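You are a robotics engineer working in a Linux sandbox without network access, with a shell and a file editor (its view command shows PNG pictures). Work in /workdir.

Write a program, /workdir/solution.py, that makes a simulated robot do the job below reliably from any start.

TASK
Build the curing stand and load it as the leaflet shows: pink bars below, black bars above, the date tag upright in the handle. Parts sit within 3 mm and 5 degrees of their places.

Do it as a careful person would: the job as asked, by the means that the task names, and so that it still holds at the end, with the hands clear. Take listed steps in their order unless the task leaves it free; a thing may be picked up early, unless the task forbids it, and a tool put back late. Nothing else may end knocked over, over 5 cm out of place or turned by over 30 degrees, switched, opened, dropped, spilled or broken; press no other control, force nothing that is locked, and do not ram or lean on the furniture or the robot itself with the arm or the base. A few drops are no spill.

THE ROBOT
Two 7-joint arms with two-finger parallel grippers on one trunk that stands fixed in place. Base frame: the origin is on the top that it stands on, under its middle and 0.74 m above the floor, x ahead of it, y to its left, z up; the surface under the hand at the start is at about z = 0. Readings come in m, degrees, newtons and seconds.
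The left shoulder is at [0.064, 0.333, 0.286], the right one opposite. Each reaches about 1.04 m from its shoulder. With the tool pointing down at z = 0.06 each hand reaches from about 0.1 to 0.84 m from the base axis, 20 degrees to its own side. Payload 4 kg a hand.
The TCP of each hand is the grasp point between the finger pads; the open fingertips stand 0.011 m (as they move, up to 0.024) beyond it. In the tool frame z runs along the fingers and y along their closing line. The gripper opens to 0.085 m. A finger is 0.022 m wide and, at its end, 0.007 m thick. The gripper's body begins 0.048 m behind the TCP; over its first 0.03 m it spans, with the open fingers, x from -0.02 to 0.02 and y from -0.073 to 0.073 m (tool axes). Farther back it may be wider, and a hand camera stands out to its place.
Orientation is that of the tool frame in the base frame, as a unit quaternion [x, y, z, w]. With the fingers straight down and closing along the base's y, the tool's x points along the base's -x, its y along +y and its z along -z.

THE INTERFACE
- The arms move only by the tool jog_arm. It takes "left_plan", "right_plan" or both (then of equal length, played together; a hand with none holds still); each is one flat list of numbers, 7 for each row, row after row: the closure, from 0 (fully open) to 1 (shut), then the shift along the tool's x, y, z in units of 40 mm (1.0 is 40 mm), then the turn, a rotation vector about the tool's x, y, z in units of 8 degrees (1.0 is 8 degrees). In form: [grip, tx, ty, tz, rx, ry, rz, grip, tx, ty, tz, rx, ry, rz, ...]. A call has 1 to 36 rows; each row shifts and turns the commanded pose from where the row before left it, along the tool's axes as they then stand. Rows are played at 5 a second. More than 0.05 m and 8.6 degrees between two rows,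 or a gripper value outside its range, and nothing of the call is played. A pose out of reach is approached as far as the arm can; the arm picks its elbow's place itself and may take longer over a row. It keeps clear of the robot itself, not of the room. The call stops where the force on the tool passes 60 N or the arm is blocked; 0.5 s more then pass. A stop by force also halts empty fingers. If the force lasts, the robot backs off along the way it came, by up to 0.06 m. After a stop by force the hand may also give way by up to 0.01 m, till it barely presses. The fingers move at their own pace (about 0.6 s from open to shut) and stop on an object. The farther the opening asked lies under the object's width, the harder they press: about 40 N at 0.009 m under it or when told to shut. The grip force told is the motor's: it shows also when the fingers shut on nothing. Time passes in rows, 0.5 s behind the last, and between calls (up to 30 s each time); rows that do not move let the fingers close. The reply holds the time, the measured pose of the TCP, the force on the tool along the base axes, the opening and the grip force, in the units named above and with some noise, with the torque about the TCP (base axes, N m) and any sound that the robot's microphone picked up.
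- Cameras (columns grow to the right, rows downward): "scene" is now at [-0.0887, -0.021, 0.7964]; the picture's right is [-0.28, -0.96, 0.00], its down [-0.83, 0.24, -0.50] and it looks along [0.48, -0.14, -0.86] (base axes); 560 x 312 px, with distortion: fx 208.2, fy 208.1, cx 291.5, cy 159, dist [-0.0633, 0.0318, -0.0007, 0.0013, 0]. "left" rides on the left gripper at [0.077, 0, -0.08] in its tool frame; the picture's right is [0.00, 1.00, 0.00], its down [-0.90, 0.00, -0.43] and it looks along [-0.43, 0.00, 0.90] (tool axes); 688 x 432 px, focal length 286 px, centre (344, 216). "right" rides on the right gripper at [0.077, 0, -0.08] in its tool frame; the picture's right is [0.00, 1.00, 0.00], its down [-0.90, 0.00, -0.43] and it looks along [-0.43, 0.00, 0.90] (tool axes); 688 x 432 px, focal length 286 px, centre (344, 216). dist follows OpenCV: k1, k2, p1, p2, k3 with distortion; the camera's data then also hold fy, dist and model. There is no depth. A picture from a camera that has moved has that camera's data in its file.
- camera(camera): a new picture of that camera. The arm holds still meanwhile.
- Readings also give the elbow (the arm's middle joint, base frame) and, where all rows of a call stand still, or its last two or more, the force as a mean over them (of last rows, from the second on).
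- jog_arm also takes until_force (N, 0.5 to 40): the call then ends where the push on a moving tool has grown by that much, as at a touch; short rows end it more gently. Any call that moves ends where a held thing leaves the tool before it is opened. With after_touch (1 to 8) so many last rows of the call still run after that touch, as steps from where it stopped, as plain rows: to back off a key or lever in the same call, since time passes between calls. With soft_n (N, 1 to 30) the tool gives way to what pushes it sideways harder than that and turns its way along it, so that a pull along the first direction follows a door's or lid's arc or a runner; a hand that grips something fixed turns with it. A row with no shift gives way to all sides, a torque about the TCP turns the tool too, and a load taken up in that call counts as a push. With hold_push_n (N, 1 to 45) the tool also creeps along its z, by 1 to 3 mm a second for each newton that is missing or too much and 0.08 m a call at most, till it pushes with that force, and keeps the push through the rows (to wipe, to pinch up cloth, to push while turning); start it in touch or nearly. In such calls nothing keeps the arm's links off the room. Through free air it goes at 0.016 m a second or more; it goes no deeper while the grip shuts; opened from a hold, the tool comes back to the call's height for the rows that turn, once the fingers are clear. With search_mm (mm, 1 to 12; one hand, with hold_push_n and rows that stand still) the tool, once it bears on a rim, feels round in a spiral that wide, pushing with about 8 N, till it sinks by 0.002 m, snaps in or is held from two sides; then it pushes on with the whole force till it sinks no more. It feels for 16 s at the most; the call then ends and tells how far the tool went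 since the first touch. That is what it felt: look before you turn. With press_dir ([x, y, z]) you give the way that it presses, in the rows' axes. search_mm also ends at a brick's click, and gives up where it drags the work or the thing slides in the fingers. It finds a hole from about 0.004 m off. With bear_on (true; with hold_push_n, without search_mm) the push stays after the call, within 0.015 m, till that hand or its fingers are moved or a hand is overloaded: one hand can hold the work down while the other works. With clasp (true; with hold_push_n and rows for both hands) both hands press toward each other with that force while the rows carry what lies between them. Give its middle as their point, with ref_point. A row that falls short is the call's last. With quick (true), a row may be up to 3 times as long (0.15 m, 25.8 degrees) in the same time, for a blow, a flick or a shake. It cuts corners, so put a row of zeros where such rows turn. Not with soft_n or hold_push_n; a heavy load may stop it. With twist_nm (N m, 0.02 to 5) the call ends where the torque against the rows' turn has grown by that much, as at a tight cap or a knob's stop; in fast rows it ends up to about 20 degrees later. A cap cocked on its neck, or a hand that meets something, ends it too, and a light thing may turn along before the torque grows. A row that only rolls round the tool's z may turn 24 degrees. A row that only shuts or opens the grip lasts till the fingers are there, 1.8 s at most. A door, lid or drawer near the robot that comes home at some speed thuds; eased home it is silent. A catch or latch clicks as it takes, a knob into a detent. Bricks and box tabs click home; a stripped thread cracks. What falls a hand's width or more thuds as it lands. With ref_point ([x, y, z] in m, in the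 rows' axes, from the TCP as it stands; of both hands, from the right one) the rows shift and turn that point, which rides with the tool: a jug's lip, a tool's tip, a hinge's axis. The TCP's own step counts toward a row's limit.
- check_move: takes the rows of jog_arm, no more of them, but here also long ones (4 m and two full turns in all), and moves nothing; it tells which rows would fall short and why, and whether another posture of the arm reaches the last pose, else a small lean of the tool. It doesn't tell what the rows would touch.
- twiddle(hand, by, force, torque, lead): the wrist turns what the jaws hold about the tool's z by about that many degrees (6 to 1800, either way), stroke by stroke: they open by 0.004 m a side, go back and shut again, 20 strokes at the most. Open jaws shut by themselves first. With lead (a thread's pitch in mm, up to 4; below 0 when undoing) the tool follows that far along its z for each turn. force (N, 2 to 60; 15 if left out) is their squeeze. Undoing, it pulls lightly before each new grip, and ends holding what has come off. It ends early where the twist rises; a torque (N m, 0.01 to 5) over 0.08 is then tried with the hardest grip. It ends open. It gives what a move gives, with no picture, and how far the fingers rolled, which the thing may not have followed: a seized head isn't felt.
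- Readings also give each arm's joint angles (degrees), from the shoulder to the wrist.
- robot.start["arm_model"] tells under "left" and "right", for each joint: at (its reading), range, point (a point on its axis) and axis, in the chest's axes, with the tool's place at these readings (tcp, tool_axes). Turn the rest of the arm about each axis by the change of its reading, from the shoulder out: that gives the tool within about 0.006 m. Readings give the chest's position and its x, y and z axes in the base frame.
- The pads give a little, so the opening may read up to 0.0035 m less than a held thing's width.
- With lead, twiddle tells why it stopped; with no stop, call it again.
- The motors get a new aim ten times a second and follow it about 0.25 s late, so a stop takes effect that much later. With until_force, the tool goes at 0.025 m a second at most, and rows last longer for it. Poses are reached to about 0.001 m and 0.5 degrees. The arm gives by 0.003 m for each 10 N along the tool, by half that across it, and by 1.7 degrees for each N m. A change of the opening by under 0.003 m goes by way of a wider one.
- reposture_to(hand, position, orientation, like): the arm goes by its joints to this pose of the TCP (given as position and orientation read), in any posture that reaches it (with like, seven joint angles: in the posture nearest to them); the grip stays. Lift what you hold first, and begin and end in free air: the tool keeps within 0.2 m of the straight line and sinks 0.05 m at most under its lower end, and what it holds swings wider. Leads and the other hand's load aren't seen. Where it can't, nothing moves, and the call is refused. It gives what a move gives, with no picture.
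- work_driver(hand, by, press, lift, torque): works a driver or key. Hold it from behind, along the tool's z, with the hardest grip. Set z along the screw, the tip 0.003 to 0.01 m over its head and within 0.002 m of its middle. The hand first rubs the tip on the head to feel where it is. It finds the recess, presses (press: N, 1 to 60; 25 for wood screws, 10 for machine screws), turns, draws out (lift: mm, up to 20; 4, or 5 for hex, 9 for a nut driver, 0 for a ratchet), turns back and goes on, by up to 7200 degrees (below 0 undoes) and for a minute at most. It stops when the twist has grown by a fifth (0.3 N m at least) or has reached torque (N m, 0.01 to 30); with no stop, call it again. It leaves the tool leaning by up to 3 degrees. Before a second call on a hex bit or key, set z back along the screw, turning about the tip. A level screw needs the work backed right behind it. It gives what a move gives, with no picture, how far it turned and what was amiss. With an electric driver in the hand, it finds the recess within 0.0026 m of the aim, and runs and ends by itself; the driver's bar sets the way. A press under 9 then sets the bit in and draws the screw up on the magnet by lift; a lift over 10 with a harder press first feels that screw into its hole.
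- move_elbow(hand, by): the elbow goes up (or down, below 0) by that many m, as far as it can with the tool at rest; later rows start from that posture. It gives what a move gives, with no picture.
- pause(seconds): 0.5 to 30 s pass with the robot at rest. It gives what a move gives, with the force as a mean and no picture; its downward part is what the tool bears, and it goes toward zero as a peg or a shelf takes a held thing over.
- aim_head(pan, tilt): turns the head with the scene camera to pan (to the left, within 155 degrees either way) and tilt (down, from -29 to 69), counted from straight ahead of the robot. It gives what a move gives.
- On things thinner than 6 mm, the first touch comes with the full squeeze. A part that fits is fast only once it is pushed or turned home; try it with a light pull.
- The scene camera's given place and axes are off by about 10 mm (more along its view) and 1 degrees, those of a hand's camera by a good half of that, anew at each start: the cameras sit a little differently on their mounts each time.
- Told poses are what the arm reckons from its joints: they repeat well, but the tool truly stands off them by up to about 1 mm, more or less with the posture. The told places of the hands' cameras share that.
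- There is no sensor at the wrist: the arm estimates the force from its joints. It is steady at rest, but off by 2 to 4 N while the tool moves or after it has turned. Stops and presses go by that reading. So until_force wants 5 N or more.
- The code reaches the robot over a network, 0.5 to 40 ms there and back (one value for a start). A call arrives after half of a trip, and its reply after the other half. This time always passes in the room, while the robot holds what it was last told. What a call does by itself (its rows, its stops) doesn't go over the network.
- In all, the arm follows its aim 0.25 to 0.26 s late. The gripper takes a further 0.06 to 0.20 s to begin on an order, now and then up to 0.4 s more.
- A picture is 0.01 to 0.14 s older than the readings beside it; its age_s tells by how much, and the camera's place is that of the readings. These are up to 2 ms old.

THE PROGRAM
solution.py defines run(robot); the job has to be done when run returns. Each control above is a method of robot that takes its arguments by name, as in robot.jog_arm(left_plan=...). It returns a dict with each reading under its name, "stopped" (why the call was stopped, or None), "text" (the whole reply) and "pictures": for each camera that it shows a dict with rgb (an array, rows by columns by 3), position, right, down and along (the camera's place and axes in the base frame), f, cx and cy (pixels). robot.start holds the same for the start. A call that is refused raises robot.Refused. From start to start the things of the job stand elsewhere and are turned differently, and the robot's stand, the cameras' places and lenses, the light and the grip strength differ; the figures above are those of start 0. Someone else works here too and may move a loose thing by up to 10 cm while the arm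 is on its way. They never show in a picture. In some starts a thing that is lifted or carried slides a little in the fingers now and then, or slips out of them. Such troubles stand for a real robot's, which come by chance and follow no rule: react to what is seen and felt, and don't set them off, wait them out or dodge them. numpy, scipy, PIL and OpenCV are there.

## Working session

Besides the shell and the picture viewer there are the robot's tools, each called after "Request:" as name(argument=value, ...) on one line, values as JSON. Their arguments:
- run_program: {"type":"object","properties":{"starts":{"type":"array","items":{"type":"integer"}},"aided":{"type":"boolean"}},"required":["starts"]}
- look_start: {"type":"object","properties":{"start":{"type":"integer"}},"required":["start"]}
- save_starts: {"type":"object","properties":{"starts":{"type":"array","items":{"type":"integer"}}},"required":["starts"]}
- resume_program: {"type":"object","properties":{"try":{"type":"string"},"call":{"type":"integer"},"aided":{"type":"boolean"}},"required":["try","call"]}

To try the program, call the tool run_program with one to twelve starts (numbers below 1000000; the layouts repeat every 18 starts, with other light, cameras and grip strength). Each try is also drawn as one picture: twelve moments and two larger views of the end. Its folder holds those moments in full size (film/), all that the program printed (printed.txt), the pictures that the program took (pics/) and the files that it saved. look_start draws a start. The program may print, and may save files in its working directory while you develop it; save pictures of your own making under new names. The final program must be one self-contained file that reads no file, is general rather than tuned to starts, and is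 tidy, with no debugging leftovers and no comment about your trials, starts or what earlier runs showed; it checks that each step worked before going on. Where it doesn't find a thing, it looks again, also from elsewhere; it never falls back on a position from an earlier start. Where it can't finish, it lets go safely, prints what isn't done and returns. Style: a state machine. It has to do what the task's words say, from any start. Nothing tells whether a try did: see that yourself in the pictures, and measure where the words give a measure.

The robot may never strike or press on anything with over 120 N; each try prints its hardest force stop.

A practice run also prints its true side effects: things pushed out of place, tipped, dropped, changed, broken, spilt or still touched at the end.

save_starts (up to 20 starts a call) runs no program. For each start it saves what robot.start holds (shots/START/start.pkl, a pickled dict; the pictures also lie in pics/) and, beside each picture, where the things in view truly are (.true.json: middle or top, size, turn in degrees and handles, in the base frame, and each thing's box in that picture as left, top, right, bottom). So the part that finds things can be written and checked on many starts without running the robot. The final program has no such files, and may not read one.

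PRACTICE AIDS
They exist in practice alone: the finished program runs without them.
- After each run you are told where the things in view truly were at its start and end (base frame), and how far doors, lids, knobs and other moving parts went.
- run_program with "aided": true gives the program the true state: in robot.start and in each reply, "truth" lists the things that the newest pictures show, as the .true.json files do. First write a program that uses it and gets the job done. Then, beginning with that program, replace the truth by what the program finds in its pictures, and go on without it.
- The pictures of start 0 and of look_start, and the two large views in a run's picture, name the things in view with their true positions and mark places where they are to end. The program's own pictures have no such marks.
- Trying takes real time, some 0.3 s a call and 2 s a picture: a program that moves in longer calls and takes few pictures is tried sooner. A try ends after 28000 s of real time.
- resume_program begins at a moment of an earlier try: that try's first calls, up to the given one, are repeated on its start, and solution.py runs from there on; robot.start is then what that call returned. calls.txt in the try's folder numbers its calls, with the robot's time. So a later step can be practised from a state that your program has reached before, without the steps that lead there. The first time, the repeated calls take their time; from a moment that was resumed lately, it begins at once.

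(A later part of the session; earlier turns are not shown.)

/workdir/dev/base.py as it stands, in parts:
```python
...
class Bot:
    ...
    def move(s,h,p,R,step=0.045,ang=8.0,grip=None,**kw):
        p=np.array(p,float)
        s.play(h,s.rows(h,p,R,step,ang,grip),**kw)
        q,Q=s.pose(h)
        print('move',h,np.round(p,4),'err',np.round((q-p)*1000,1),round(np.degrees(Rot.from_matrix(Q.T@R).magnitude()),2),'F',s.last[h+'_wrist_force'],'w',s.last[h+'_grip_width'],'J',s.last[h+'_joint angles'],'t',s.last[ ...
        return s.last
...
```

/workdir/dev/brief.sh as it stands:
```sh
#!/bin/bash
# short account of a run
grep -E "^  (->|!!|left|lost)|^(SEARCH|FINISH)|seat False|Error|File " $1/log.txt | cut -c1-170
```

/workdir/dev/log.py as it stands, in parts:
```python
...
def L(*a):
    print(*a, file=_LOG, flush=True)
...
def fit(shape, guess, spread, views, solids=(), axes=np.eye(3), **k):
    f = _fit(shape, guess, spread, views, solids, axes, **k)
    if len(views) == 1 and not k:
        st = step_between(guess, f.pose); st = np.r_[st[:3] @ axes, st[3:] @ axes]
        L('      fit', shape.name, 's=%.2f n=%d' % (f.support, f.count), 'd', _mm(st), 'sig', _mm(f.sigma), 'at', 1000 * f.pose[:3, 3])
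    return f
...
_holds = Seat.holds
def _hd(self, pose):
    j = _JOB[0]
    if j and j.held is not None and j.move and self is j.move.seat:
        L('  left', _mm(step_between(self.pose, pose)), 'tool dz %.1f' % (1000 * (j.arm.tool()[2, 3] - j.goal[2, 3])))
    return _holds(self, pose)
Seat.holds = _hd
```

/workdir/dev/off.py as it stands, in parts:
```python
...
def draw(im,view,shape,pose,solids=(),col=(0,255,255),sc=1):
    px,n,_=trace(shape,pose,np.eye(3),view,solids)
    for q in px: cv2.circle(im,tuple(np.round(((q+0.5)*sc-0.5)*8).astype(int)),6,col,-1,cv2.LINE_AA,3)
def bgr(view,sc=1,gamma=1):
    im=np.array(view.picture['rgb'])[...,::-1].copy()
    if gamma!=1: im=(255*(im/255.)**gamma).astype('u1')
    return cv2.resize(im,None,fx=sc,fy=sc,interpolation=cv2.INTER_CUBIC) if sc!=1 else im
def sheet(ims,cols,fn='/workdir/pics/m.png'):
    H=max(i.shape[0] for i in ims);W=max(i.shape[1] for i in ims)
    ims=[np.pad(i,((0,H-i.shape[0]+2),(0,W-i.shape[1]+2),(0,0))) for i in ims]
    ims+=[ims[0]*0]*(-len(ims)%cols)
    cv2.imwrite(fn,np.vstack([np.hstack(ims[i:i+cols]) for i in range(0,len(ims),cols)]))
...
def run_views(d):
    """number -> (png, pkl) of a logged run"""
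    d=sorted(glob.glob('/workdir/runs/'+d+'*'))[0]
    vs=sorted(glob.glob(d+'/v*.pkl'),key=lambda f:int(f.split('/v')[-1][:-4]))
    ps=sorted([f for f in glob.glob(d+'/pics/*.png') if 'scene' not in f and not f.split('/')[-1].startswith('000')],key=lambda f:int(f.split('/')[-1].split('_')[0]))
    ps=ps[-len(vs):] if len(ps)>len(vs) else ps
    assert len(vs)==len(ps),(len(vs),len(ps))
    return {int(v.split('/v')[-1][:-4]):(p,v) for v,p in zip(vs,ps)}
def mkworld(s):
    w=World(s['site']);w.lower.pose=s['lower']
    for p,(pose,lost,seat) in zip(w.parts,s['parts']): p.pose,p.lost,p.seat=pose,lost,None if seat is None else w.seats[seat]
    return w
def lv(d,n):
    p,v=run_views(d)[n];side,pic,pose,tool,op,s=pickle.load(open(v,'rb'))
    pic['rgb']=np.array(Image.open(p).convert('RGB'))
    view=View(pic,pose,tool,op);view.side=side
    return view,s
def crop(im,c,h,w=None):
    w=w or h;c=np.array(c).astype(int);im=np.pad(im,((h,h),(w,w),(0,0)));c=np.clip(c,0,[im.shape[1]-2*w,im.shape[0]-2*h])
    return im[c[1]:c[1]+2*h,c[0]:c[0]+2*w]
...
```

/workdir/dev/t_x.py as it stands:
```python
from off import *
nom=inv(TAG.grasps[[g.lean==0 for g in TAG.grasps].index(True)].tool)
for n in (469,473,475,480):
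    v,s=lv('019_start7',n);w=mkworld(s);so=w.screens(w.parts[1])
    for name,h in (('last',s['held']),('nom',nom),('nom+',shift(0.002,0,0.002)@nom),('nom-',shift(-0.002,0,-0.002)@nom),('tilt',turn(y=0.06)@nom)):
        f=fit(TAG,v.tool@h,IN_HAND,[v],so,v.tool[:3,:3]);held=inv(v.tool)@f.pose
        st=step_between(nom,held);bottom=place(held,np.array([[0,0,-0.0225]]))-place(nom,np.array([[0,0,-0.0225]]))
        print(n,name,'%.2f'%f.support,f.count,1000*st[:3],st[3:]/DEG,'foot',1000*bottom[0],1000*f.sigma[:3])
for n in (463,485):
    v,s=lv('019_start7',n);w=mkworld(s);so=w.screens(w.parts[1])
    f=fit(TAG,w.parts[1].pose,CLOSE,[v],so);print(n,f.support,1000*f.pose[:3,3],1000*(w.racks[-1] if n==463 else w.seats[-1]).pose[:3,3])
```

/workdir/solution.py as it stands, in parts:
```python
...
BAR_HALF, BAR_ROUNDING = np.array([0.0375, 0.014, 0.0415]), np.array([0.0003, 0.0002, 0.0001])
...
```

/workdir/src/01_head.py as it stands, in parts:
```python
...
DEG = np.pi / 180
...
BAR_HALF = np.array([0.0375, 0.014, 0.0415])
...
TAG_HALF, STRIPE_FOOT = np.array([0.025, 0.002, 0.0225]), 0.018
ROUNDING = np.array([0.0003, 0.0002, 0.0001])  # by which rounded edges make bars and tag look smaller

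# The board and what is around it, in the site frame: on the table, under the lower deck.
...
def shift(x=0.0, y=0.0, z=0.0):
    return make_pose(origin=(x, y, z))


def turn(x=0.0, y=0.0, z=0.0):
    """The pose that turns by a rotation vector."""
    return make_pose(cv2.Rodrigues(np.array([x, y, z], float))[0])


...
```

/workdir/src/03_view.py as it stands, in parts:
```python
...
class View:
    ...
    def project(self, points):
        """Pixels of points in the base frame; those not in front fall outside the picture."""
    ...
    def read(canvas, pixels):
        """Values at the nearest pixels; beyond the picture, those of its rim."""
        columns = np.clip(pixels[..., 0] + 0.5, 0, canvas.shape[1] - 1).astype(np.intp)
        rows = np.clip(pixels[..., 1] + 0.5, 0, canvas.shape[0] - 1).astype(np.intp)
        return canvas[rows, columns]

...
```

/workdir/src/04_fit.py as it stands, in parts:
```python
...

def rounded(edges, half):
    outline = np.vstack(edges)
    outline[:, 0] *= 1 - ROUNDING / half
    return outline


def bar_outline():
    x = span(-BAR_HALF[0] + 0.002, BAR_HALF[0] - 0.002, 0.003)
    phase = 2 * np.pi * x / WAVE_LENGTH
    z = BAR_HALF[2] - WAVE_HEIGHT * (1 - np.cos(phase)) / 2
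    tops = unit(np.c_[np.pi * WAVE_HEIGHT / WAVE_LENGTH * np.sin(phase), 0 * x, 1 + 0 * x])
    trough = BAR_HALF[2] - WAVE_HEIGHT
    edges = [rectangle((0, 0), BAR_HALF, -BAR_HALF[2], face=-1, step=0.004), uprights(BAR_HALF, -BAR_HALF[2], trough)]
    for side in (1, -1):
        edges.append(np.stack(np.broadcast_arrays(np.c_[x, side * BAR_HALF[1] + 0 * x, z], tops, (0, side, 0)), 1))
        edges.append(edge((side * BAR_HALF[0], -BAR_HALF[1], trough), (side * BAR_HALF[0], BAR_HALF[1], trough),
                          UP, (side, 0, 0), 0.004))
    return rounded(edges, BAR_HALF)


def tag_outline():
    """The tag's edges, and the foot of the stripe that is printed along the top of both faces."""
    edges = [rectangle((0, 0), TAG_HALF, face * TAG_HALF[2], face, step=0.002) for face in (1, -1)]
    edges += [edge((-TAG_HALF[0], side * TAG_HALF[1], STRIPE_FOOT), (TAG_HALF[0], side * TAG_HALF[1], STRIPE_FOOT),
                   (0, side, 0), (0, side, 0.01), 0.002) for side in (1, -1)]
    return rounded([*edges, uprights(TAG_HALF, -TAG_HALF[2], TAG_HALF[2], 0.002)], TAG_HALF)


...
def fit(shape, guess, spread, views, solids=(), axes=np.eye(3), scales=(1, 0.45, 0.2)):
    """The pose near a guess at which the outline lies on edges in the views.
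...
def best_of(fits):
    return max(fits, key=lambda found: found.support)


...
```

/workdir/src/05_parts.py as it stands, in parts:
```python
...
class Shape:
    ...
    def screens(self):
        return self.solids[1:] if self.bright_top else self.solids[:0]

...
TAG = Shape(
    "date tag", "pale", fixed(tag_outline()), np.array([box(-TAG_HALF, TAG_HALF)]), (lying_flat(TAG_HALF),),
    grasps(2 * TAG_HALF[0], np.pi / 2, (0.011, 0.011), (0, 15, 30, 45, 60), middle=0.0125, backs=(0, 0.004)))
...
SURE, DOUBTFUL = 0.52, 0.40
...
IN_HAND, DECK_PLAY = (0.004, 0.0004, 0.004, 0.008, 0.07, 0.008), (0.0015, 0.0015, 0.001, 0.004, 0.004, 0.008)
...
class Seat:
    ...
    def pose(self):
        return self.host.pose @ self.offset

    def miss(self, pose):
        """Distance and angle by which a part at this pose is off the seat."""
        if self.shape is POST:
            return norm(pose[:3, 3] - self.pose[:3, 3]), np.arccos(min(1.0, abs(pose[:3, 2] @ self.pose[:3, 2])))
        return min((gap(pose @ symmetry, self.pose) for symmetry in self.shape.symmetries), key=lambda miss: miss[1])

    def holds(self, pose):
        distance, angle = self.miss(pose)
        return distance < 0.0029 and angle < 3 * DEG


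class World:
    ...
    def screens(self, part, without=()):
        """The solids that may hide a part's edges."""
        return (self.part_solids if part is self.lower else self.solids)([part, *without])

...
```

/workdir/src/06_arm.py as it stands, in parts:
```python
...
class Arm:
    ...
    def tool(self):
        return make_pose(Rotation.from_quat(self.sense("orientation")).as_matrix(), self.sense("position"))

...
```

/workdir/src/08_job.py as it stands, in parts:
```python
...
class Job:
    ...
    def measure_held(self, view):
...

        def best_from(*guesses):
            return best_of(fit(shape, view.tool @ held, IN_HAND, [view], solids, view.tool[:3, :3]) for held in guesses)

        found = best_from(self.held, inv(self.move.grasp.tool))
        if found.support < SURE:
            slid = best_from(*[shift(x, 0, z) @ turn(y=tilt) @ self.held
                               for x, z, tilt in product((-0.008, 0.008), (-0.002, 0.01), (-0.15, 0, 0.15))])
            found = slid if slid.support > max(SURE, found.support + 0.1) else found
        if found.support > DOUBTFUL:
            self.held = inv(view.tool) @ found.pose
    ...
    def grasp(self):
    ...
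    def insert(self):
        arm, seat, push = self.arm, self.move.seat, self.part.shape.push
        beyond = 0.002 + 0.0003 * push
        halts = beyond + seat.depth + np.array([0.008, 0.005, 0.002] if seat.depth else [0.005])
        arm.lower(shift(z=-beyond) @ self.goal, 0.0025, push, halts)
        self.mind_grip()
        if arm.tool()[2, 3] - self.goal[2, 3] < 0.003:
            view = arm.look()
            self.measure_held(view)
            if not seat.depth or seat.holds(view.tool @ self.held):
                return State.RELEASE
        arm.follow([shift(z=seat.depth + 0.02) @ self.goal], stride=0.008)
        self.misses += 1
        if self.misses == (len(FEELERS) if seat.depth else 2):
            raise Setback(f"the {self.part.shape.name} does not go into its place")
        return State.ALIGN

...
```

```bash
cd /workdir && python3 - <<'E'
def sub(f,a,b):
    s=open(f).read(); assert s.count(a)==1,(f,a,s.count(a)); open(f,'w').write(s.replace(a,b))
sub('src/01_head.py',"ROUNDING = np.array([0.0003, 0.0002, 0.0001])  # by which rounded edges make bars and tag look smaller\n",
 "# Rounded edges make these parts look a little smaller than they are.\nBAR_ROUNDING, TAG_ROUNDING = (0.0003, 0.0002, 0.0001), (0.0004, 0.0, 0.0)\n")
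sub('src/04_fit.py',"def rounded(edges, half):","def rounded(edges, half, rounding):")
sub('src/04_fit.py',"1 - ROUNDING / half","1 - rounding / half")
sub('src/04_fit.py',"rounded(edges, BAR_HALF)","rounded(edges, BAR_HALF, BAR_ROUNDING)")
sub('src/04_fit.py',"0.002)], TAG_HALF)","0.002)], TAG_HALF, TAG_ROUNDING)")
sub('src/08_job.py','''        def best_from(*guesses):
            return best_of(fit(shape, view.tool @ held, IN_HAND, [view], solids, view.tool[:3, :3]) for held in guesses)

        found = best_from(self.held, inv(self.move.grasp.tool))
        if found.support < SURE:
            slid = best_from(*[shift(x, 0, z) @ turn(y=tilt) @ self.held
                               for x, z, tilt in product((-0.008, 0.008), (-0.002, 0.01), (-0.15, 0, 0.15))])
            found = slid if slid.support > max(SURE, found.support + 0.1) else found
''','''        def best_from(guesses, **options):
            return best_of(fit(shape, view.tool @ held, IN_HAND, [view], solids, view.tool[:3, :3], **options)
                           for held in guesses)

        found = best_from([self.held, inv(self.move.grasp.tool)], scales=())
        slides = [shift(x, 0, z) @ turn(y=tilt) @ self.held
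                  for x, z, tilt in product((-0.008, 0.008), (-0.002, 0.01), (-0.15, 0, 0.15))]
        slid = best_from([self.held] + (slides if found.support < SURE else []))
        if slid.support > max(SURE, found.support + 0.07):
            found = slid
''')
sub('src/05_parts.py','''    def holds(self, pose):
        distance, angle = self.miss(pose)
        return distance < 0.0029 and angle < 3 * DEG
''','''    def holds(self, pose, within=0.0029):
        distance, angle = self.miss(pose)
        return distance < within and angle < 3 * DEG
''')
sub('src/08_job.py',"seat.holds(view.tool @ self.held):","seat.holds(view.tool @ self.held, within=0.005):")
sub('dev/log.py',"def _hd(self, pose):","def _hd(self, pose, **k):")
sub('dev/log.py',"return _holds(self, pose)","return _holds(self, pose, **k)")
sub('dev/log.py',"if len(views) == 1 and not k:","if len(views) == 1 and not k.get('scales'):")
sub('dev/log.py',"L('      fit', shape.name,","L('      fit' + ('0' if k else ''), shape.name,")
E
cd dev && python3 t_x.py | grep -v "nom[+-]"; cd .. && dev/build.sh log
```

```text
469 last 0.81 67 [-0.74 -0.01  1.19] [ 0.04  0.25 -0.04] foot [-0.64 -0.02  1.19] [1.6  0.38 1.83]
469 nom 0.81 67 [-0.74 -0.01  1.19] [ 0.04  0.25 -0.04] foot [-0.64 -0.02  1.19] [1.6  0.38 1.83]
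469 tilt 0.78 67 [0.18 0.05 1.25] [ 0.02  2.71 -0.03] foot [1.24 0.04 1.23] [1.79 0.38 1.86]
473 last 0.64 108 [ 4.96 -0.04  3.76] [ 0.07  0.45 -0.04] foot [ 5.13 -0.07  3.76] [1.1  0.28 1.49]
473 nom 0.74 104 [-0.15 -0.01  0.37] [ 0.01 -0.79  0.02] foot [-0.45 -0.02  0.37] [1.25 0.35 1.54]
473 tilt 0.72 104 [ 4.92 -0.05  1.3 ] [ 0.03  4.48 -0.01] foot [ 6.67 -0.07  1.23] [1.13 0.29 1.48]
475 last 0.63 108 [ 9.88 -0.    2.07] [ 0.05 10.99 -0.06] foot [14.17 -0.02  1.65] [1.03 0.29 1.42]
475 nom 0.77 105 [-0.04 -0.04  0.29] [ 0.04 -0.76 -0.02] foot [-0.34 -0.06  0.28] [0.91 0.25 1.14]
475 tilt 0.78 105 [-0.07 -0.04  0.32] [ 0.03 -0.7  -0.03] foot [-0.34 -0.05  0.32] [0.92 0.25 1.14]
480 last 0.87 68 [-0.77  0.02  0.82] [ 0.03 -0.83 -0.04] foot [-1.1   0.01  0.82] [1.52 0.34 1.77]
480 nom 0.87 69 [-0.28  0.    0.38] [ 0.01 -0.72 -0.02] foot [-0.57 -0.    0.38] [1.26 0.31 1.62]
480 tilt 0.81 68 [ 0.   -0.02  1.04] [-0.    2.02  0.01] foot [ 0.79 -0.01  1.03] [1.35 0.32 1.67]
463 0.851618136088366 [ 249.43 -228.01   35.57] [ 249.73 -227.     37.36]
485 0.8117380941080935 [443.18  20.18 196.66] [442.71  19.94 196.44]
```

Request:
run_program(starts=[10,1,4,5])

```text
start 10: the program ran to its end; ended at 861 s after 492 calls; force stops 0; side effects: none; picture: runs/020_start10/film.png
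truly, at the start (base frame, m): upper deck middle [0.13, 0.059, 0.032], turned 87.0 degrees; post middle [0.272, 0.235, 0.077], turned -90.0 degrees; post middle [0.272, 0.3, 0.077], turned -90.0 degrees; post middle [0.272, -0.195, 0.077], turned -90.0 degrees; post middle [0.272, -0.26, 0.077], turned -90.0 degrees; rose soap middle [0.529, 0.427, 0.042], turned 118.0 degrees; rose soap middle [0.255, -0.09, 0.051], turned -34.0 degrees; rose soap middle [0.444, 0.304, 0.051], turned -115.0 degrees; rose soap middle [0.401, -0.374, 0.051], turned 117.0 degrees; charcoal soap middle [0.524, -0.286, 0.014], turned -135.0 degrees; charcoal soap middle [0.281, 0.074, 0.051], turned -99.0 degrees; charcoal soap middle [0.018, -0.158, 0.042], turned 25.0 degrees; charcoal soap middle [0.27, 0.413, 0.051], turned -52.0 degrees; date tag middle [0.199, -0.227, 0.036], turned -90.0 degrees; leaflet middle [0.582, 0.02, 0.133], turned -90.0 degrees; lower deck middle [0.392, 0.02, 0.021], turned -90.0 degrees
truly, at the end (base frame, m): upper deck middle [0.392, 0.02, 0.159], turned 90.0 degrees; post middle [0.349, 0.155, 0.083], turned -150.0 degrees; post middle [0.349, -0.115, 0.083], turned -60.0 degrees; post middle [0.435, 0.155, 0.083], turned 90.0 degrees; rose soap middle [0.392, 0.114, 0.069], turned -180.0 degrees; rose soap middle [0.392, -0.026, 0.069], turned 0.0 degrees; rose soap middle [0.393, -0.076, 0.069], turned 0.0 degrees; rose soap middle [0.393, 0.065, 0.069], turned 180.0 degrees; charcoal soap middle [0.393, 0.065, 0.181], turned 0.0 degrees; charcoal soap middle [0.392, -0.024, 0.181], turned -180.0 degrees; charcoal soap middle [0.393, 0.116, 0.181], turned 0.0 degrees; charcoal soap middle [0.392, -0.076, 0.181], turned -180.0 degrees;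 date tag middle [0.393, 0.02, 0.196], turned -180.0 degrees; washcloth middle [0.256, -0.854, 0.02], its own corners [[0.263, -0.857, 0.003], [0.31, -0.958, 0.003], [0.157, -0.831, 0.003], [0.3, -0.712, 0.004]], 32% lying open; slat middle [0.097, -0.765, 0.009], turned -92.0 degrees
approach: the right arm finds no way
done

start 1: the program ran to its end; ended at 898 s after 506 calls; force stops 0; side effects: none; picture: runs/020_start1/film.png
truly, at the start (base frame, m): upper deck middle [0.221, 0.223, 0.035], turned 86.0 degrees; post middle [0.322, 0.185, 0.077], turned -90.0 degrees; post middle [0.322, 0.25, 0.077], turned -90.0 degrees; post middle [0.322, -0.245, 0.077], turned -90.0 degrees; post middle [0.322, -0.31, 0.077], turned -90.0 degrees; rose soap middle [0.437, 0.175, 0.051], turned 0.0 degrees; rose soap middle [0.17, -0.072, 0.042], turned 56.0 degrees; rose soap middle [0.404, 0.434, 0.042], turned -151.0 degrees; rose soap middle [0.577, -0.331, 0.014], turned 71.0 degrees; charcoal soap middle [0.162, -0.249, 0.042], turned -133.0 degrees; charcoal soap middle [0.578, 0.284, 0.014], turned 58.0 degrees; charcoal soap middle [0.299, -0.399, 0.051], turned 87.0 degrees; charcoal soap middle [0.356, 0.304, 0.051], turned 8.0 degrees; date tag middle [0.25, -0.277, 0.036], turned -90.0 degrees; lower deck middle [0.442, -0.03, 0.021], turned -90.0 degrees; leaflet middle [0.632, -0.03, 0.133], turned -90.0 degrees
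truly, at the end (base frame, m): upper deck middle [0.442, -0.029, 0.159], turned -90.0 degrees; post middle [0.485, 0.105, 0.083], turned 0.0 degrees; post middle [0.399, 0.105, 0.083], turned -150.0 degrees; post middle [0.485, -0.165, 0.083], turned -61.0 degrees; post middle [0.399, -0.165, 0.083], turned -60.0 degrees; rose soap middle [0.443, 0.014, 0.069], turned 0.0 degrees; rose soap middle [0.443, 0.065, 0.069], turned -180.0 degrees; rose soap middle [0.443, -0.075, 0.069], turned -180.0 degrees; rose soap middle [0.442, -0.125, 0.069], turned -180.0 degrees; charcoal soap middle [0.441, -0.074, 0.181], turned 0.0 degrees; charcoal soap middle [0.442, -0.124, 0.181], turned -180.0 degrees; charcoal soap middle [0.441, 0.016, 0.181], turned 0.0 degrees; charcoal soap middle [0.443, 0.065, 0.181], turned 0.0 degrees; date tag middle [0.442, -0.03, 0.196], turned 0.0 degrees; slat middle [0.147, -0.815, 0.009], turned -92.0 degrees; washcloth middle [0.306, -0.903, 0.02], its own corners [[0.314, -0.907, 0.003], [0.36, -1.008, 0.003], [0.207, -0.881, 0.003], [0.35, -0.762, 0.004]], 32% lying open
done

start 4: the program ran to its end; ended at 718 s after 404 calls; force stops 0; side effects: none; picture: runs/020_start4/film.png
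truly, at the start (base frame, m): upper deck middle [0.209, 0.061, 0.035], turned 53.0 degrees; post middle [0.322, 0.285, 0.077], turned -90.0 degrees; post middle [0.322, 0.35, 0.077], turned -90.0 degrees; post middle [0.322, -0.145, 0.077], turned -90.0 degrees; post middle [0.322, -0.21, 0.077], turned -90.0 degrees; rose soap middle [0.259, 0.282, 0.051], turned -2.0 degrees; rose soap middle [0.341, -0.351, 0.051], turned 92.0 degrees; rose soap middle [0.404, 0.357, 0.051], turned 20.0 degrees; rose soap middle [0.122, -0.196, 0.042], turned -64.0 degrees; charcoal soap middle [0.257, -0.302, 0.051], turned 107.0 degrees; charcoal soap middle [0.242, 0.387, 0.051], turned -54.0 degrees; charcoal soap middle [0.4, -0.297, 0.051], turned 77.0 degrees; charcoal soap middle [0.34, 0.432, 0.051], turned 14.0 degrees; date tag middle [0.25, -0.177, 0.036], turned -90.0 degrees; lower deck middle [0.442, 0.07, 0.021], turned -90.0 degrees; leaflet middle [0.632, 0.07, 0.133], turned -90.0 degrees
truly, at the end (base frame, m): upper deck middle [0.442, 0.071, 0.159], turned 90.0 degrees; post middle [0.399, -0.065, 0.083], turned -180.0 degrees; post middle [0.399, 0.205, 0.083], turned 180.0 degrees; post middle [0.485, -0.065, 0.083], turned 150.0 degrees; post middle [0.485, 0.205, 0.083], turned -59.0 degrees; rose soap middle [0.442, 0.165, 0.069], turned 1.0 degrees; rose soap middle [0.443, 0.026, 0.069], turned 0.0 degrees; rose soap middle [0.443, 0.115, 0.069], turned 0.0 degrees; rose soap middle [0.443, -0.025, 0.069], turned 0.0 degrees; charcoal soap middle [0.443, 0.116, 0.181], turned -180.0 degrees; charcoal soap middle [0.443, 0.026, 0.181], turned 1.0 degrees; charcoal soap middle [0.444, -0.024, 0.181], turned -180.0 degrees; charcoal soap middle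 [0.443, 0.166, 0.181], turned 1.0 degrees; date tag middle [0.442, 0.071, 0.196], turned 0.0 degrees; washcloth middle [0.306, -0.803, 0.02], its own corners [[0.313, -0.807, 0.003], [0.36, -0.908, 0.003], [0.207, -0.781, 0.003], [0.35, -0.662, 0.004]], 32% lying open; slat middle [0.147, -0.715, 0.009], turned -92.0 degrees
done

start 5: the program ran to its end; ended at 769 s after 439 calls; force stops 0; side effects: none; picture: runs/020_start5/film.png
truly, at the start (base frame, m): upper deck middle [0.228, 0.005, 0.035], turned 85.0 degrees; post middle [0.272, 0.235, 0.077], turned -90.0 degrees; post middle [0.272, 0.3, 0.077], turned -90.0 degrees; post middle [0.272, -0.195, 0.077], turned -90.0 degrees; post middle [0.272, -0.26, 0.077], turned -90.0 degrees; rose soap middle [0.363, 0.39, 0.051], turned -108.0 degrees; rose soap middle [0.24, -0.46, 0.014], turned -41.0 degrees; rose soap middle [0.361, 0.245, 0.051], turned 58.0 degrees; rose soap middle [0.097, -0.228, 0.042], turned 149.0 degrees; charcoal soap middle [0.342, -0.22, 0.051], turned 86.0 degrees; charcoal soap middle [0.253, 0.401, 0.051], turned -63.0 degrees; charcoal soap middle [0.434, -0.37, 0.051], turned 9.0 degrees; charcoal soap middle [0.43, 0.543, 0.042], turned 95.0 degrees; date tag middle [0.2, -0.227, 0.036], turned -90.0 degrees; lower deck middle [0.392, 0.02, 0.021], turned -90.0 degrees; leaflet middle [0.584, 0.02, 0.133], turned -90.0 degrees
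truly, at the end (base frame, m): upper deck middle [0.393, 0.021, 0.159], turned 90.0 degrees; post middle [0.349, 0.155, 0.083], turned -150.0 degrees; post middle [0.435, -0.115, 0.083], turned -121.0 degrees; post middle [0.435, 0.155, 0.083], turned 90.0 degrees; post middle [0.349, -0.115, 0.083], turned -120.0 degrees; rose soap middle [0.393, 0.065, 0.069], turned 0.0 degrees; rose soap middle [0.393, -0.074, 0.069], turned 0.0 degrees; rose soap middle [0.393, -0.026, 0.069], turned -180.0 degrees; rose soap middle [0.393, 0.114, 0.069], turned 180.0 degrees; charcoal soap middle [0.394, 0.066, 0.181], turned -180.0 degrees; charcoal soap middle [0.393, -0.023, 0.181], turned 0.0 degrees; charcoal soap middle [0.394, -0.074, 0.181], turned 0.0 degrees; charcoal soap middle [0.394, 0.116, 0.181], turned -180.0 degrees; date tag middle [0.393, 0.022, 0.196], turned -180.0 degrees; washcloth middle [0.256, -0.854, 0.02], its own corners [[0.263, -0.857, 0.003], [0.31, -0.958, 0.003], [0.157, -0.831, 0.003], [0.3, -0.712, 0.004]], 32% lying open; slat middle [0.097, -0.765, 0.009], turned -92.0 degrees
approach: the right arm finds no way
approach: the right arm finds no way
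done
```

```bash
cd /workdir && for s in 10 1 4 5; do echo "== $s"; dev/brief.sh runs/020_start$s | cut -c1-130 | grep -v "^  -> .* depth \(6\|16\|12\) " ; done
```

```text
== 10
  lost [] cpu 14.2
  left [ 0.72  0.79  0.75  0.05 -0.56 -0.21] tool dz 0.8
  left [ 0.11 -0.83  0.72 -0.05 -0.43 -0.11] tool dz 0.8
  left [-0.32 -0.59  0.5   0.34 -0.2   0.22] tool dz 0.8
  left [ 0.69 -0.46  0.8   0.2  -0.01  0.34] tool dz 0.9
  lost [] cpu 1.3
  lost/audit pi0.7/0.4 pi1.5/0.8 pi0.4/1.2 bl!151.9/84.5 pi1.1/0.8
  left [ 0.22 -0.21 -0.48  0.19  0.15 -0.01] tool dz -0.3
  left [ 0.15  0.3  -0.27  0.27  0.13  0.22] tool dz -0.3
  left [-0.63 -0.67 -0.23 -0.17  0.42  0.37] tool dz -0.2
  left [ 0.35  0.37 -0.01 -0.08  0.39  0.41] tool dz 0.1
  lost [] cpu 2.1
  lost/audit po0.4/0.2 pi1.0/0.7 po0.3/0.3 pi1.5/0.8 po0.8/0.3 pi0.3/1.0 bl!153.1/84.5 po0.7/0.2 pi1.0/0.3
  left [ 0.47  0.43  0.78 -0.02  0.11  0.04] tool dz 0.8
  lost [] cpu 1.2
  lost/audit up1.1/0.1 bl!171.5/81.1
  left [ 0.2   0.31  0.01  0.19 -0.19 -0.15] tool dz -0.0
  left [ 0.08 -0.47 -0.7  -0.14  0.12  0.04] tool dz -0.7
  left [ 0.21  0.16 -0.32 -0.27  0.09  0.09] tool dz -0.3
  -> black bar 13 right cost 2.4 lean 90 width 75 depth 0 from [ 523.79 -285.57   14.54] to [ 91.09 159.29  14.  ] cpu 2.0
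  seat False lost False
  -> black bar 13 right cost 2.4 lean 60 width 75 depth 0 from [ 90.68 160.09  13.9 ] to [ 452.43 -479.96   41.5 ] cpu 1.1
  !! Setback('the right arm finds no way')
SEARCH (#365)
  lost [] cpu 1.1
  -> black bar 13 right cost 2.7 lean 60 width 75 depth 0 from [ 90.92 159.64  10.87] to [ 452.43 -479.96   41.5 ] cpu 1.1
  seat False lost False
  left [ 0.39  0.04 -0.21  0.11 -0.36  0.13] tool dz -0.3
  lost [] cpu 1.4
  lost/audit up1.2/0.1 bl1.3/0.5 bl1.6/0.4 bl0.7/0.3 bl0.4/0.8
  left MISS
  left [ 0.17 -0.72 -0.38 -0.52  0.13 -0.07] tool dz -0.9
  seat False lost False
  lost [] cpu 1.6
  lost/audit up1.9/0.1 da!3.5/1.4 bl2.1/1.1 bl1.4/0.4 bl0.7/0.7 bl0.4/0.7
  left [ 0.49  0.3  -0.28  0.14  0.09  0.14] tool dz -0.1
  lost [] cpu 1.3
  lost/audit up1.9/0.2 da0.6/1.6 bl1.9/0.3 bl1.5/0.5 bl0.5/1.0 bl0.4/0.4
FINISH (#491)
== 1
  lost [] cpu 14.7
  left [ 0.37 -0.72  1.27 -0.22 -0.2  -0.02] tool dz 1.2
  left [ 0.7  -0.49  0.74 -0.01 -0.21  0.31] tool dz 0.8
  left [ 0.32 -0.62  1.06  0.07 -0.1   0.07] tool dz 1.1
  -> pink bar 6 right cost 2.4 lean 90 width 75 depth 0 from [ 577.38 -330.48   14.43] to [ 522.17 -529.82   14.  ] cpu 1.4
  seat False lost False
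  -> pink bar 6 right cost 9.3 lean 60 width 75 depth 0 from [ 522.91 -529.8    14.07] to [461.15 450.12  41.5 ] cpu 0.6
  seat False lost False
  left [ 0.16 -0.32  0.35  0.19 -0.46  0.05] tool dz 0.4
  lost [] cpu 1.3
  lost/audit pi1.5/0.7 pi1.0/0.7 pi1.2/0.8 pi1.2/0.2
  left [ 0.35 -0.48  0.01 -0.06 -0.1   0.39] tool dz -0.1
  left [ 0.31 -0.17 -0.02  0.29  0.18 -0.15] tool dz -0.2
  left [ 0.31 -0.42 -1.07 -0.21  0.34 -0.26] tool dz -1.1
  left [-0.09 -0.04 -0.29 -0.21  0.09 -0.  ] tool dz -0.2
  lost [] cpu 1.9
  lost/audit po0.7/0.3 pi1.3/0.3 po0.5/0.2 pi1.0/1.1 po0.3/0.2 pi1.0/1.3 po0.5/0.2 pi1.1/0.5
  left [ 0.28  0.59  0.55 -0.02  0.22 -0.27] tool dz 0.5
  lost [] cpu 1.3
  lost/audit up0.9/0.3
  left [ 0.43  0.35  0.03 -0.04 -0.41  0.09] tool dz 0.0
  left [ 0.74 -0.58  0.2  -0.18 -0.29 -0.07] tool dz 0.1
  left [ 0.83 -0.    0.22  0.02 -0.59  0.09] tool dz -0.6
  -> black bar 13 left cost 2.8 lean 90 width 75 depth 0 from [578.71 284.47  13.5 ] to [ 141.75 -130.21   14.  ] cpu 1.6
  seat False lost False
  -> black bar 13 left cost 4.5 lean 60 width 75 depth 0 from [ 142.39 -131.61   14.18] to [ 462.04 -409.88   50.5 ] cpu 0.8
  seat False lost False
  left [ 0.17  0.56  1.   -0.14  0.06 -0.01] tool dz 1.1
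  lost [] cpu 1.4
  lost/audit up0.9/0.3 bl1.3/0.3 bl0.9/1.0 bl1.3/0.3 bl2.0/0.8
  left [ 0.29 -0.06 -0.8  -0.38  0.06  0.1 ] tool dz -0.6
  lost [] cpu 1.4
  lost/audit up1.1/0.3 da1.0/1.2 bl1.3/0.4 bl0.9/0.5 bl1.2/0.3 bl1.0/0.4
FINISH (#504)
== 4
  lost [] cpu 14.1
  left [ 0.44  0.77  0.73  0.07 -0.32  0.02] tool dz 0.5
  left [ 0.82 -0.36  0.97 -0.12 -0.43  0.26] tool dz 1.0
  left [ 0.12 -0.11  0.56  0.03 -0.02  0.49] tool dz 0.5
  left [ 0.15 -0.02  0.08  0.11 -0.08  0.41] tool dz 0.1
  lost [] cpu 1.3
  lost/audit pi1.1/0.5 pi1.0/0.5 pi0.8/0.6 pi0.5/0.8
  left [ 0.65  0.14 -0.29  0.21 -0.17  0.06] tool dz -0.2
  left [ 0.49  0.33 -0.04 -0.17  0.08  0.09] tool dz -0.1
  left [ 0.13  0.6  -0.41  0.    0.15  0.49] tool dz -0.5
  left [ 0.4  -0.71 -0.44  0.18  0.01  0.55] tool dz -0.4
  lost [] cpu 2.0
  lost/audit po0.4/0.1 pi1.3/0.7 po0.4/0.4 pi1.2/0.3 po0.8/0.3 pi0.8/0.6 po0.7/0.2 pi0.5/1.0
  left [0.61 0.33 0.91 0.15 0.08 0.35] tool dz 0.9
  lost [] cpu 1.3
  lost/audit up1.4/0.4
  left [ 0.6   0.39  0.2   0.09 -0.3   0.02] tool dz 0.1
  left [ 0.93  0.26  0.28  0.23 -0.47  0.2 ] tool dz 0.3
  left [ 0.95  0.37  0.05  0.07 -0.51 -0.2 ] tool dz 0.0
  left [ 0.59 -0.16  0.32  0.29  0.05  0.45] tool dz 0.3
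  lost [] cpu 1.4
  lost/audit up0.8/0.3 bl0.7/0.7 bl1.1/0.3 bl0.9/0.2 bl0.4/0.8
  left [-0.01  0.53  0.02  0.36 -0.15  0.24] tool dz 1.0
  lost [] cpu 1.5
  lost/audit up0.8/0.3 da0.7/1.3 bl0.5/1.3 bl1.1/0.4 bl0.9/0.3 bl0.3/1.0
FINISH (#402)
== 5
  lost [] cpu 14.1
  left [ 0.47 -0.89  0.72  0.05 -0.42  0.12] tool dz 0.5
  left [ 0.86  0.13  0.87 -0.    0.06  0.28] tool dz 0.7
  left [ 0.37 -1.6   0.62 -0.73 -0.1  -0.1 ] tool dz 0.5
  -> pink bar 3 right cost 2.9 lean 45 width 75 depth 0 from [ 240.39 -460.31   13.71] to [ 72.08 159.97  41.5 ] cpu 0.8
  seat False lost False
  !! Setback('the right arm finds no way')
SEARCH (#140)
  lost [] cpu 1.3
  !! Setback('the right arm finds no way')
SEARCH (#144)
  lost [] cpu 1.1
  left [ 0.51  0.65 -0.02  0.59 -0.16  0.03] tool dz -0.6
  lost [] cpu 1.5
  lost/audit pi0.7/1.1 pi0.9/0.7 pi0.4/1.3 pi1.4/0.2
  left [-0.38 -0.23  0.24 -0.17  0.9  -0.18] tool dz 0.2
  left [ 0.15 -0.58 -0.05  0.21  0.25  0.02] tool dz -0.1
  left [-0.09 -0.1  -0.44  0.46 -0.26 -0.3 ] tool dz -0.5
  left [ 0.23 -0.52 -0.89 -0.62 -0.12 -0.23] tool dz -0.8
  lost [] cpu 2.1
  lost/audit po0.3/0.3 pi0.4/1.3 po1.0/0.4 pi1.0/0.5 po0.9/0.5 pi0.1/1.7 po0.6/0.0 pi1.2/0.3
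  left [ 0.43  0.58  0.11  0.11  0.2  -0.03] tool dz 0.2
  lost [] cpu 1.3
  lost/audit up1.1/0.3
  left [ 0.79  0.24 -0.09 -0.08 -0.07 -0.12] tool dz -0.1
  left [ 0.61  0.68 -0.54 -0.08 -0.4   0.  ] tool dz -0.7
  left [ 0.74 -0.24  0.08  0.14 -0.27  0.06] tool dz 0.2
  left [ 0.37 -0.07  0.29  0.88 -0.   -0.28] tool dz 0.2
  lost [] cpu 1.3
  lost/audit up1.5/0.1 bl1.9/0.3 bl0.6/0.8 bl1.4/0.8 bl1.7/0.5
  left [ 0.67  0.42  0.24  0.26 -0.09  0.31] tool dz 1.2
  lost [] cpu 1.5
  lost/audit up1.3/0.1 da2.5/2.5 bl1.7/0.8 bl0.7/1.4 bl1.4/0.5 bl1.7/0.6
FINISH (#438)
```

View /workdir/runs/020_start10/film.png

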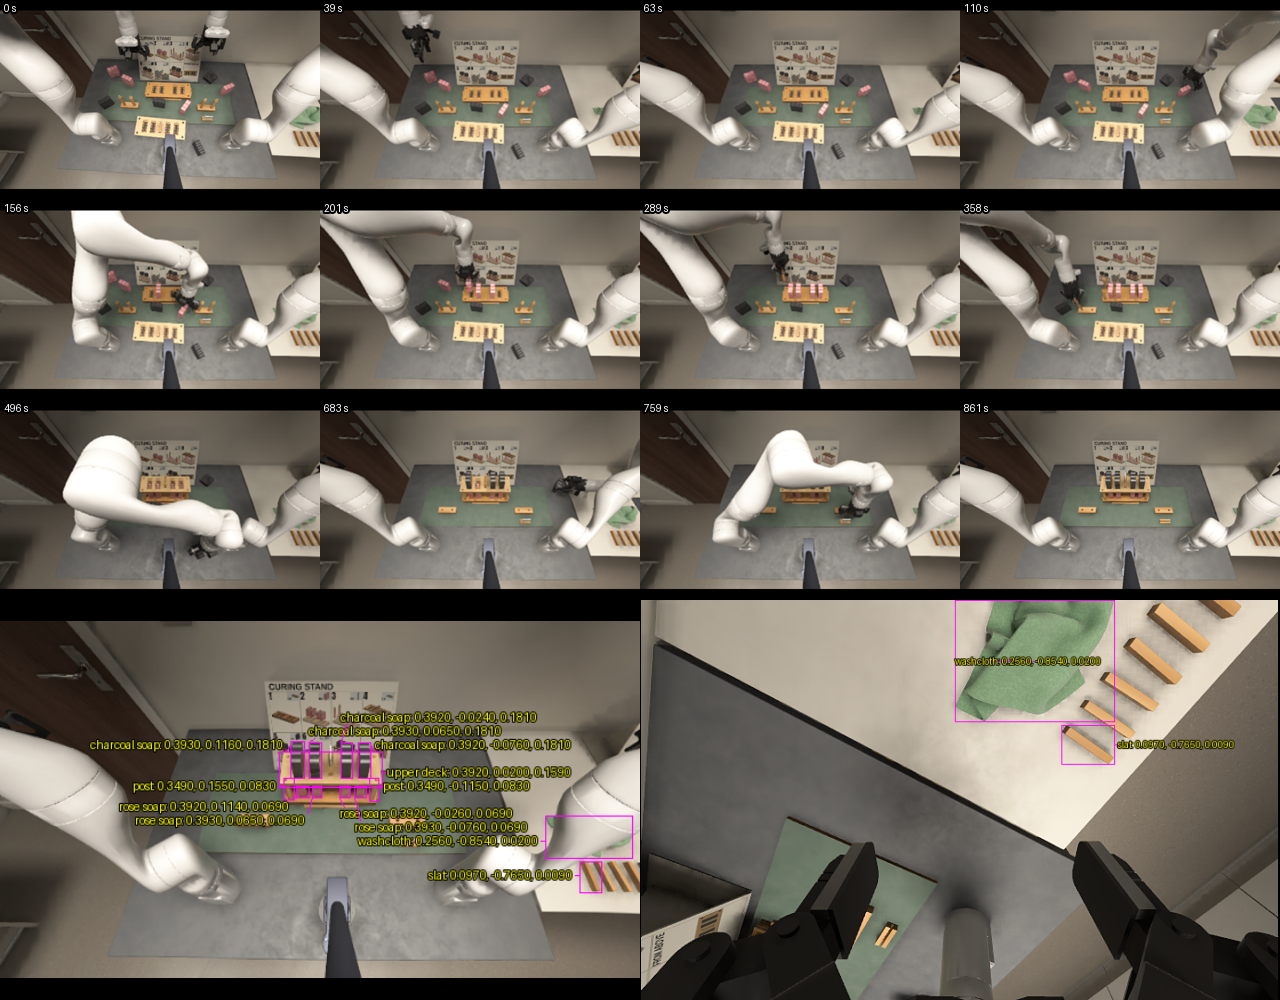

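```bash
cd /workdir && grep -A95 -m1 "> date tag" runs/020_start10/log.txt | grep -v "jog_arm l rows=[0-9]*  p\|fit0" | cut -c1-175 | head -64; grep -B12 -A3 "finds no way" runs/020_start5/log.txt | cut -c1-170 | head -30
```

```text
  -> date tag 1 left cost 0.4 lean 0 width 50 depth 12 from [ 199.23 -227.53   35.  ] to [391.9   20.34 196.46] cpu 0.2
APPROACH (#421)
   #422 746s jog_arm r rows=25  p=[ 270.3 -694.7  330.2] F=[-2. -2. -4.] w=85.3 g=0 J=[-29  18  43  85 -12  82  13]
   #423 748s move_elbow r rows=0 {'by': 0.2} p=[ 270.5 -694.5  330. ] F=[-2. -0. -3.] w=85.3 g=0 J=[-41  16  26  85  -7  81   8]
      text ['right hand out of reach, approached as far as the arm can: row 1']
   #427 look left
      fit date tag s=0.75 n=111 d [ 0.71 -0.05  0.24  0.06 -0.06 -0.01] sig [0.64 0.34 1.18 1.   1.08 0.82] at [ 199.94 -227.58   35.24]
GRASP (#427)
   #431 764s jog_arm l rows=6 {'until_force': 12} p=[ 200.5 -227.    58.5] F=[ 0. -2.  0.] w=72.0 g=0 J=[ 77  50   2  77  -2  54 -74]
      err [ 0.06  0.24 -0.69  0.15  0.07 -0.05]
   #433 look left
      fit date tag s=0.80 n=69 d [-0.87 -0.02  0.4   0.04  0.75 -0.03] sig [1.48 0.38 1.87 0.42 2.79 0.41] at [ 199.6  -226.98   34.8 ]
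CARRY (#434)
ALIGN (#435)
   #436 look left
      fit date tag s=0.76 n=106 d [-0.32 -0.1  -0.02  0.04 -1.02  0.01] sig [1.13 0.3  1.5  0.41 0.8  0.39] at [392.27  20.15 234.24]
      fit upper deck s=0.78 n=169 d [ 0.63 -0.11  0.08  0.04 -0.01 -0.05] sig [0.26 0.2  0.48 0.21 0.22 0.23] at [392.59  20.15 146.04]
   #438 look left
      fit date tag s=0.79 n=106 d [-0.25  0.03  0.14 -0.02 -0.18  0.01] sig [1.03 0.27 1.36 0.4  0.8  0.39] at [392.05  20.19 220.78]
      fit upper deck s=0.82 n=130 d [ 0.02  0.05 -0.25  0.03 -0.01 -0.02] sig [0.27 0.19 0.47 0.21 0.22 0.23] at [392.61  20.2  145.79]
INSERT (#438)
   #439 774s jog_arm l rows=3 {'until_force': 8.0} p=[392.8  19.  240.2] F=[ 0. -1. -1.] w=50.0 g=29 J=[ 32  24 -16  90   7  67  41]
      err [-0.16 -0.31  0.26  0.13 -0.16 -0.08]
   #440 776s jog_arm l rows=3 {'until_force': 8.0} p=[393.   18.6 237.7] F=[ 0.  0. -1.] w=50.0 g=29 J=[ 32  24 -16  90   7  66  41]
      err [ 0.22 -0.7   0.7   0.08 -0.19 -0.06]
   #441 777s jog_arm l rows=3 {'until_force': 8.0} p=[392.9  18.5 234.5] F=[-0. -0.  2.] w=50.0 g=29 J=[ 32  24 -16  90   7  66  41]
      err [ 0.31 -0.92  0.62  0.04 -0.21 -0.2 ]
   #442 778s jog_arm l rows=9 {'until_force': 8.0} p=[392.5  18.6 231.2] F=[ 1.  1. -0.] w=50.0 g=30 J=[ 32  24 -16  91   7  65  41] STOP stopped in row 5 (left hand): the for
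  left MISS
ALIGN (#443)
   #444 look left
      fit date tag s=0.74 n=106 d [ 0.14 -0.08 -0.11  0.01 -0.11  0.05] sig [0.95 0.26 1.28 0.41 0.8  0.4 ] at [392.63  20.63 228.39]
      fit upper deck s=0.79 n=166 d [ 0.02  0.03  0.3   0.03 -0.   -0.  ] sig [0.28 0.2  0.48 0.21 0.22 0.23] at [392.63  20.23 146.09]
   #446 look left
      fit date tag s=0.81 n=106 d [-0.11  0.05  0.1  -0.02  0.14 -0.02] sig [0.97 0.26 1.3  0.4  0.78 0.38] at [392.59  20.73 220.59]
      fit upper deck s=0.81 n=130 d [-0.1   0.04 -0.22  0.03 -0.01  0.01] sig [0.27 0.19 0.47 0.21 0.22 0.23] at [392.53  20.28 145.87]
INSERT (#446)
   #447 782s jog_arm l rows=3 {'until_force': 8.0} p=[391.7  19.3 239.7] F=[-0.  2. -1.] w=50.0 g=29 J=[ 32  24 -16  90   7  66  41]
      err [-0.39  0.56 -0.6   0.28  0.06  0.17]
   #448 784s jog_arm l rows=3 {'until_force': 8.0} p=[391.8  19.5 237.2] F=[ 1.  1. -2.] w=50.0 g=30 J=[ 32  24 -16  90   7  66  41]
      err [-0.6   0.92 -0.44  0.18 -0.05  0.09]
   #449 785s jog_arm l rows=3 {'until_force': 8.0} p=[391.9  19.3 234.8] F=[-1. -1.  2.] w=50.0 g=29 J=[ 32  24 -16  91   7  66  41]
      err [-0.67  0.89  0.1   0.12 -0.11  0.04]
   #450 787s jog_arm l rows=9 {'until_force': 8.0} p=[392.6  18.9 219.5] F=[1. 3. 4.] w=50.0 g=30 J=[ 32  25 -16  92   7  64  41]
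      err [-0.26  0.7   3.2   0.17  0.09  0.03]
   #451 look left
      fit date tag s=0.85 n=71 d [ 0.16 -0.04 -0.15 -0.01  0.17  0.03] sig [1.29 0.36 1.69 0.4  2.55 0.4 ] at [392.74  19.95 195.64]
  left [ 0.17 -0.72 -0.38 -0.52  0.13 -0.07] tool dz -0.9
RELEASE (#451)
CHECK (#453)
   #456 look left
      fit upper deck s=0.81 n=138 d [ 0.27 -0.07  0.1   0.03 -0.    0.01] sig [0.24 0.2  0.5  0.2  0.22 0.19] at [392.79  20.21 145.97]
      fit date tag s=0.81 n=114 d [-0.31  3.1   0.95 -0.37  0.07  0.05] sig [0.32 0.69 1.04 1.08 0.92 0.82] at [392.4   23.24 197.43]
      fit black bar s=0.74 n=85 d [ 0.85  0.19 -0.07  0.47 -0.05 -0.25] sig [0.46 0.37 0.65 0.57 0.91 0.39] at [392.78 -23.82 181.34]
      fit black bar s=0.82 n=94 d [ 1.04  0.62 -0.17  0.17 -0.34  0.24] sig [0.36 0.8  0.68 0.74 0.7  0.85] at [393.14  65.76 181.18]
  seat False lost False
INSPECT (#456)
   #458 look left
   #460 look left
   #462 look left
  lost [] cpu 1.6
  lost/audit up1.9/0.1 da!3.5/1.4 bl2.1/1.1 bl1.4/0.4 bl0.7/0.7 bl0.4/0.7
CHOOSE (#462)
  -> date tag 1 left cost 0.2 lean 0 width 50 depth 12 from [392.84  23.55 196.45] to [392.84  20.08 196.56] cpu 0.2
   #134 258s jog_arm r rows=3  p=[ 81.1 160.   56.6] F=[ 0. -0.  0.] w=83.2 g=0 J=[ 55  57 -16  85 -31  62 134]
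   #135 260s jog_arm r rows=7  p=[ 81.1 159.8  96.7] F=[-1. -1. -1.] w=83.2 g=0 J=[ 55  53 -16  85 -30  66 132]
CHECK (#135)
   #136 262s jog_arm r rows=7  p=[ 80.5 159.7 135.9] F=[ 1. -3. -1.] w=83.2 g=0 J=[ 55  50 -16  84 -31  70 129]
   #137 263s jog_arm r rows=3  p=[ 80.6 159.8 136. ] F=[ 1. -3. -1.] w=83.2 g=0 J=[ 55  50 -16  84 -31  70 129]
   #138 look right
      fit lower deck s=0.00 n=0 d [0. 0. 0. 0. 0. 0.] sig [1000.  1000.  1000.    57.3   57.3   57.3] at [393.33  20.87  32.97]
      fit pink bar s=0.85 n=64 d [0.58 0.1  0.24 0.03 0.07 0.2 ] sig [0.74 0.63 0.94 1.1  1.08 0.48] at [ 72.66 160.07  41.74]
  seat False lost False
CHOOSE (#138)
  -> pink bar 3 right cost 1.2 lean 0 width 75 depth 6 from [ 72.66 160.07  41.74] to [393.53 -74.08  68.62] cpu 0.4
APPROACH (#138)
  !! Setback('the right arm finds no way')
RECOVER (#138)
   #139 265s jog_arm r rows=5  p=[ 80.4 159.7 191.1] F=[-0. -2. -1.] w=83.2 g=0 J=[ 54  45 -17  82 -30  76 125]
   #140 266s jog_arm r rows=3  p=[ 80.4 159.7 190.9] F=[-0. -2. -1.] w=83.2 g=0 J=[ 54  45 -17  82 -30  76 125]
--
      fit post s=0.78 n=116 d [ 0.59  0.27  0.24 -0.14 -0.22 -0.  ] sig [1.43 0.62 1.22 0.42 0.67 2.29] at [272.82 300.5   77.5 ]
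      fit pink bar s=0.74 n=85 d [-0.15 -0.23 -0.01  0.01 -0.08 -0.02] sig [2.11 0.85 1.21 0.81 0.98 0.92] at [393.38  65.3   68.81]
      fit pink bar s=0.71 n=103 d [-0.04 -0.81  0.25  0.18 -0.3   0.11] sig [2.08 0.75 1.14 0.8  0.82 0.99] at [393.54 113.89  68.82]
      fit pink bar s=0.11 n=27 d [ 0.03  0.04 -0.    0.   -0.   -0.01] sig [2.65 2.37 1.5  1.14 1.14 2.15] at [393.56 -74.04  68.62]
      fit pink bar s=0.78 n=115 d [ 0.32  0.36  1.21 -0.22 -0.07 -1.49] sig [0.57 0.54 2.15 1.05 0.53 0.72] at [ 72.06 160.22  42.71]
      fit pink bar s=0.71 n=109 d [ 0.47  0.49 -1.66 -0.27  0.03 -1.03] sig [0.58 0.56 2.24 0.97 0.6  0.9 ] at [ 72.21 160.34  39.84]
      fit pink bar s=0.44 n=118 d [ 1.48  2.37 -0.76  1.38  1.19 -0.07] sig [0.86 1.13 3.25 1.75 0.91 1.06] at [ 73.21 162.22  36.74]
      fit pink bar s=0.46 n=113 d [ 1.14 -3.74  0.57 -0.37  1.15 -1.29] sig [0.88 0.59 3.6  1.13 0.76 1.14] at [ 72.87 156.12  38.07]
  lost [] cpu 1.3
CHOOSE (#142)
  -> pink bar 3 right cost 1.4 lean 0 width 28 depth 6 from [ 72.06 160.22  42.71] to [393.53 -74.08  68.62] cpu 0.4
APPROACH (#142)
  !! Setback('the right arm finds no way')
```

```bash
cd /workdir/dev && cat > t_x.py <<'E'
from off import *
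ims=[]
R=run_views('020_start10')
for n in (451,456,458,460,462,[k for k in R if k>462][0]):
    v,s=lv('020_start10',n);w=mkworld(s);pose=w.seats[-1].pose
    im=bgr(v,4,0.7);draw(im,v,TAG,pose,w.screens(w.parts[1]),sc=4)
    ims.append(crop(im,v.project(pose[:3,3])*4,220,260))
sheet(ims,3)
E
python3 t_x.py; grep -A16 "^APPROACH (#462" ../runs/020_start10/log.txt | grep "fit\|look"| cut -c1-170
```

```text
   #464 look left
      fit date tag s=0.82 n=113 d [-0.34 -0.61  0.39 -0.16 -0.01 -0.2 ] sig [0.4  0.72 1.16 1.08 1.01 0.78] at [392.5   22.94 196.84]
   #470 look left
      fit0 date tag s=0.89 n=70 d [ 0.09 -0.06  0.4   0.04  1.45 -0.02] sig [1.13 0.33 1.66 0.41 2.6  0.4 ] at [392.79  22.47 197.01]
      fit0 date tag s=0.89 n=70 d [ 0.09 -0.06  0.4   0.04  1.45 -0.02] sig [1.13 0.33 1.66 0.41 2.6  0.4 ] at [392.79  22.47 197.01]
      fit date tag s=0.89 n=70 d [ 0.09 -0.06  0.4   0.04  1.45 -0.02] sig [1.13 0.33 1.66 0.41 2.6  0.4 ] at [392.79  22.47 197.01]
```

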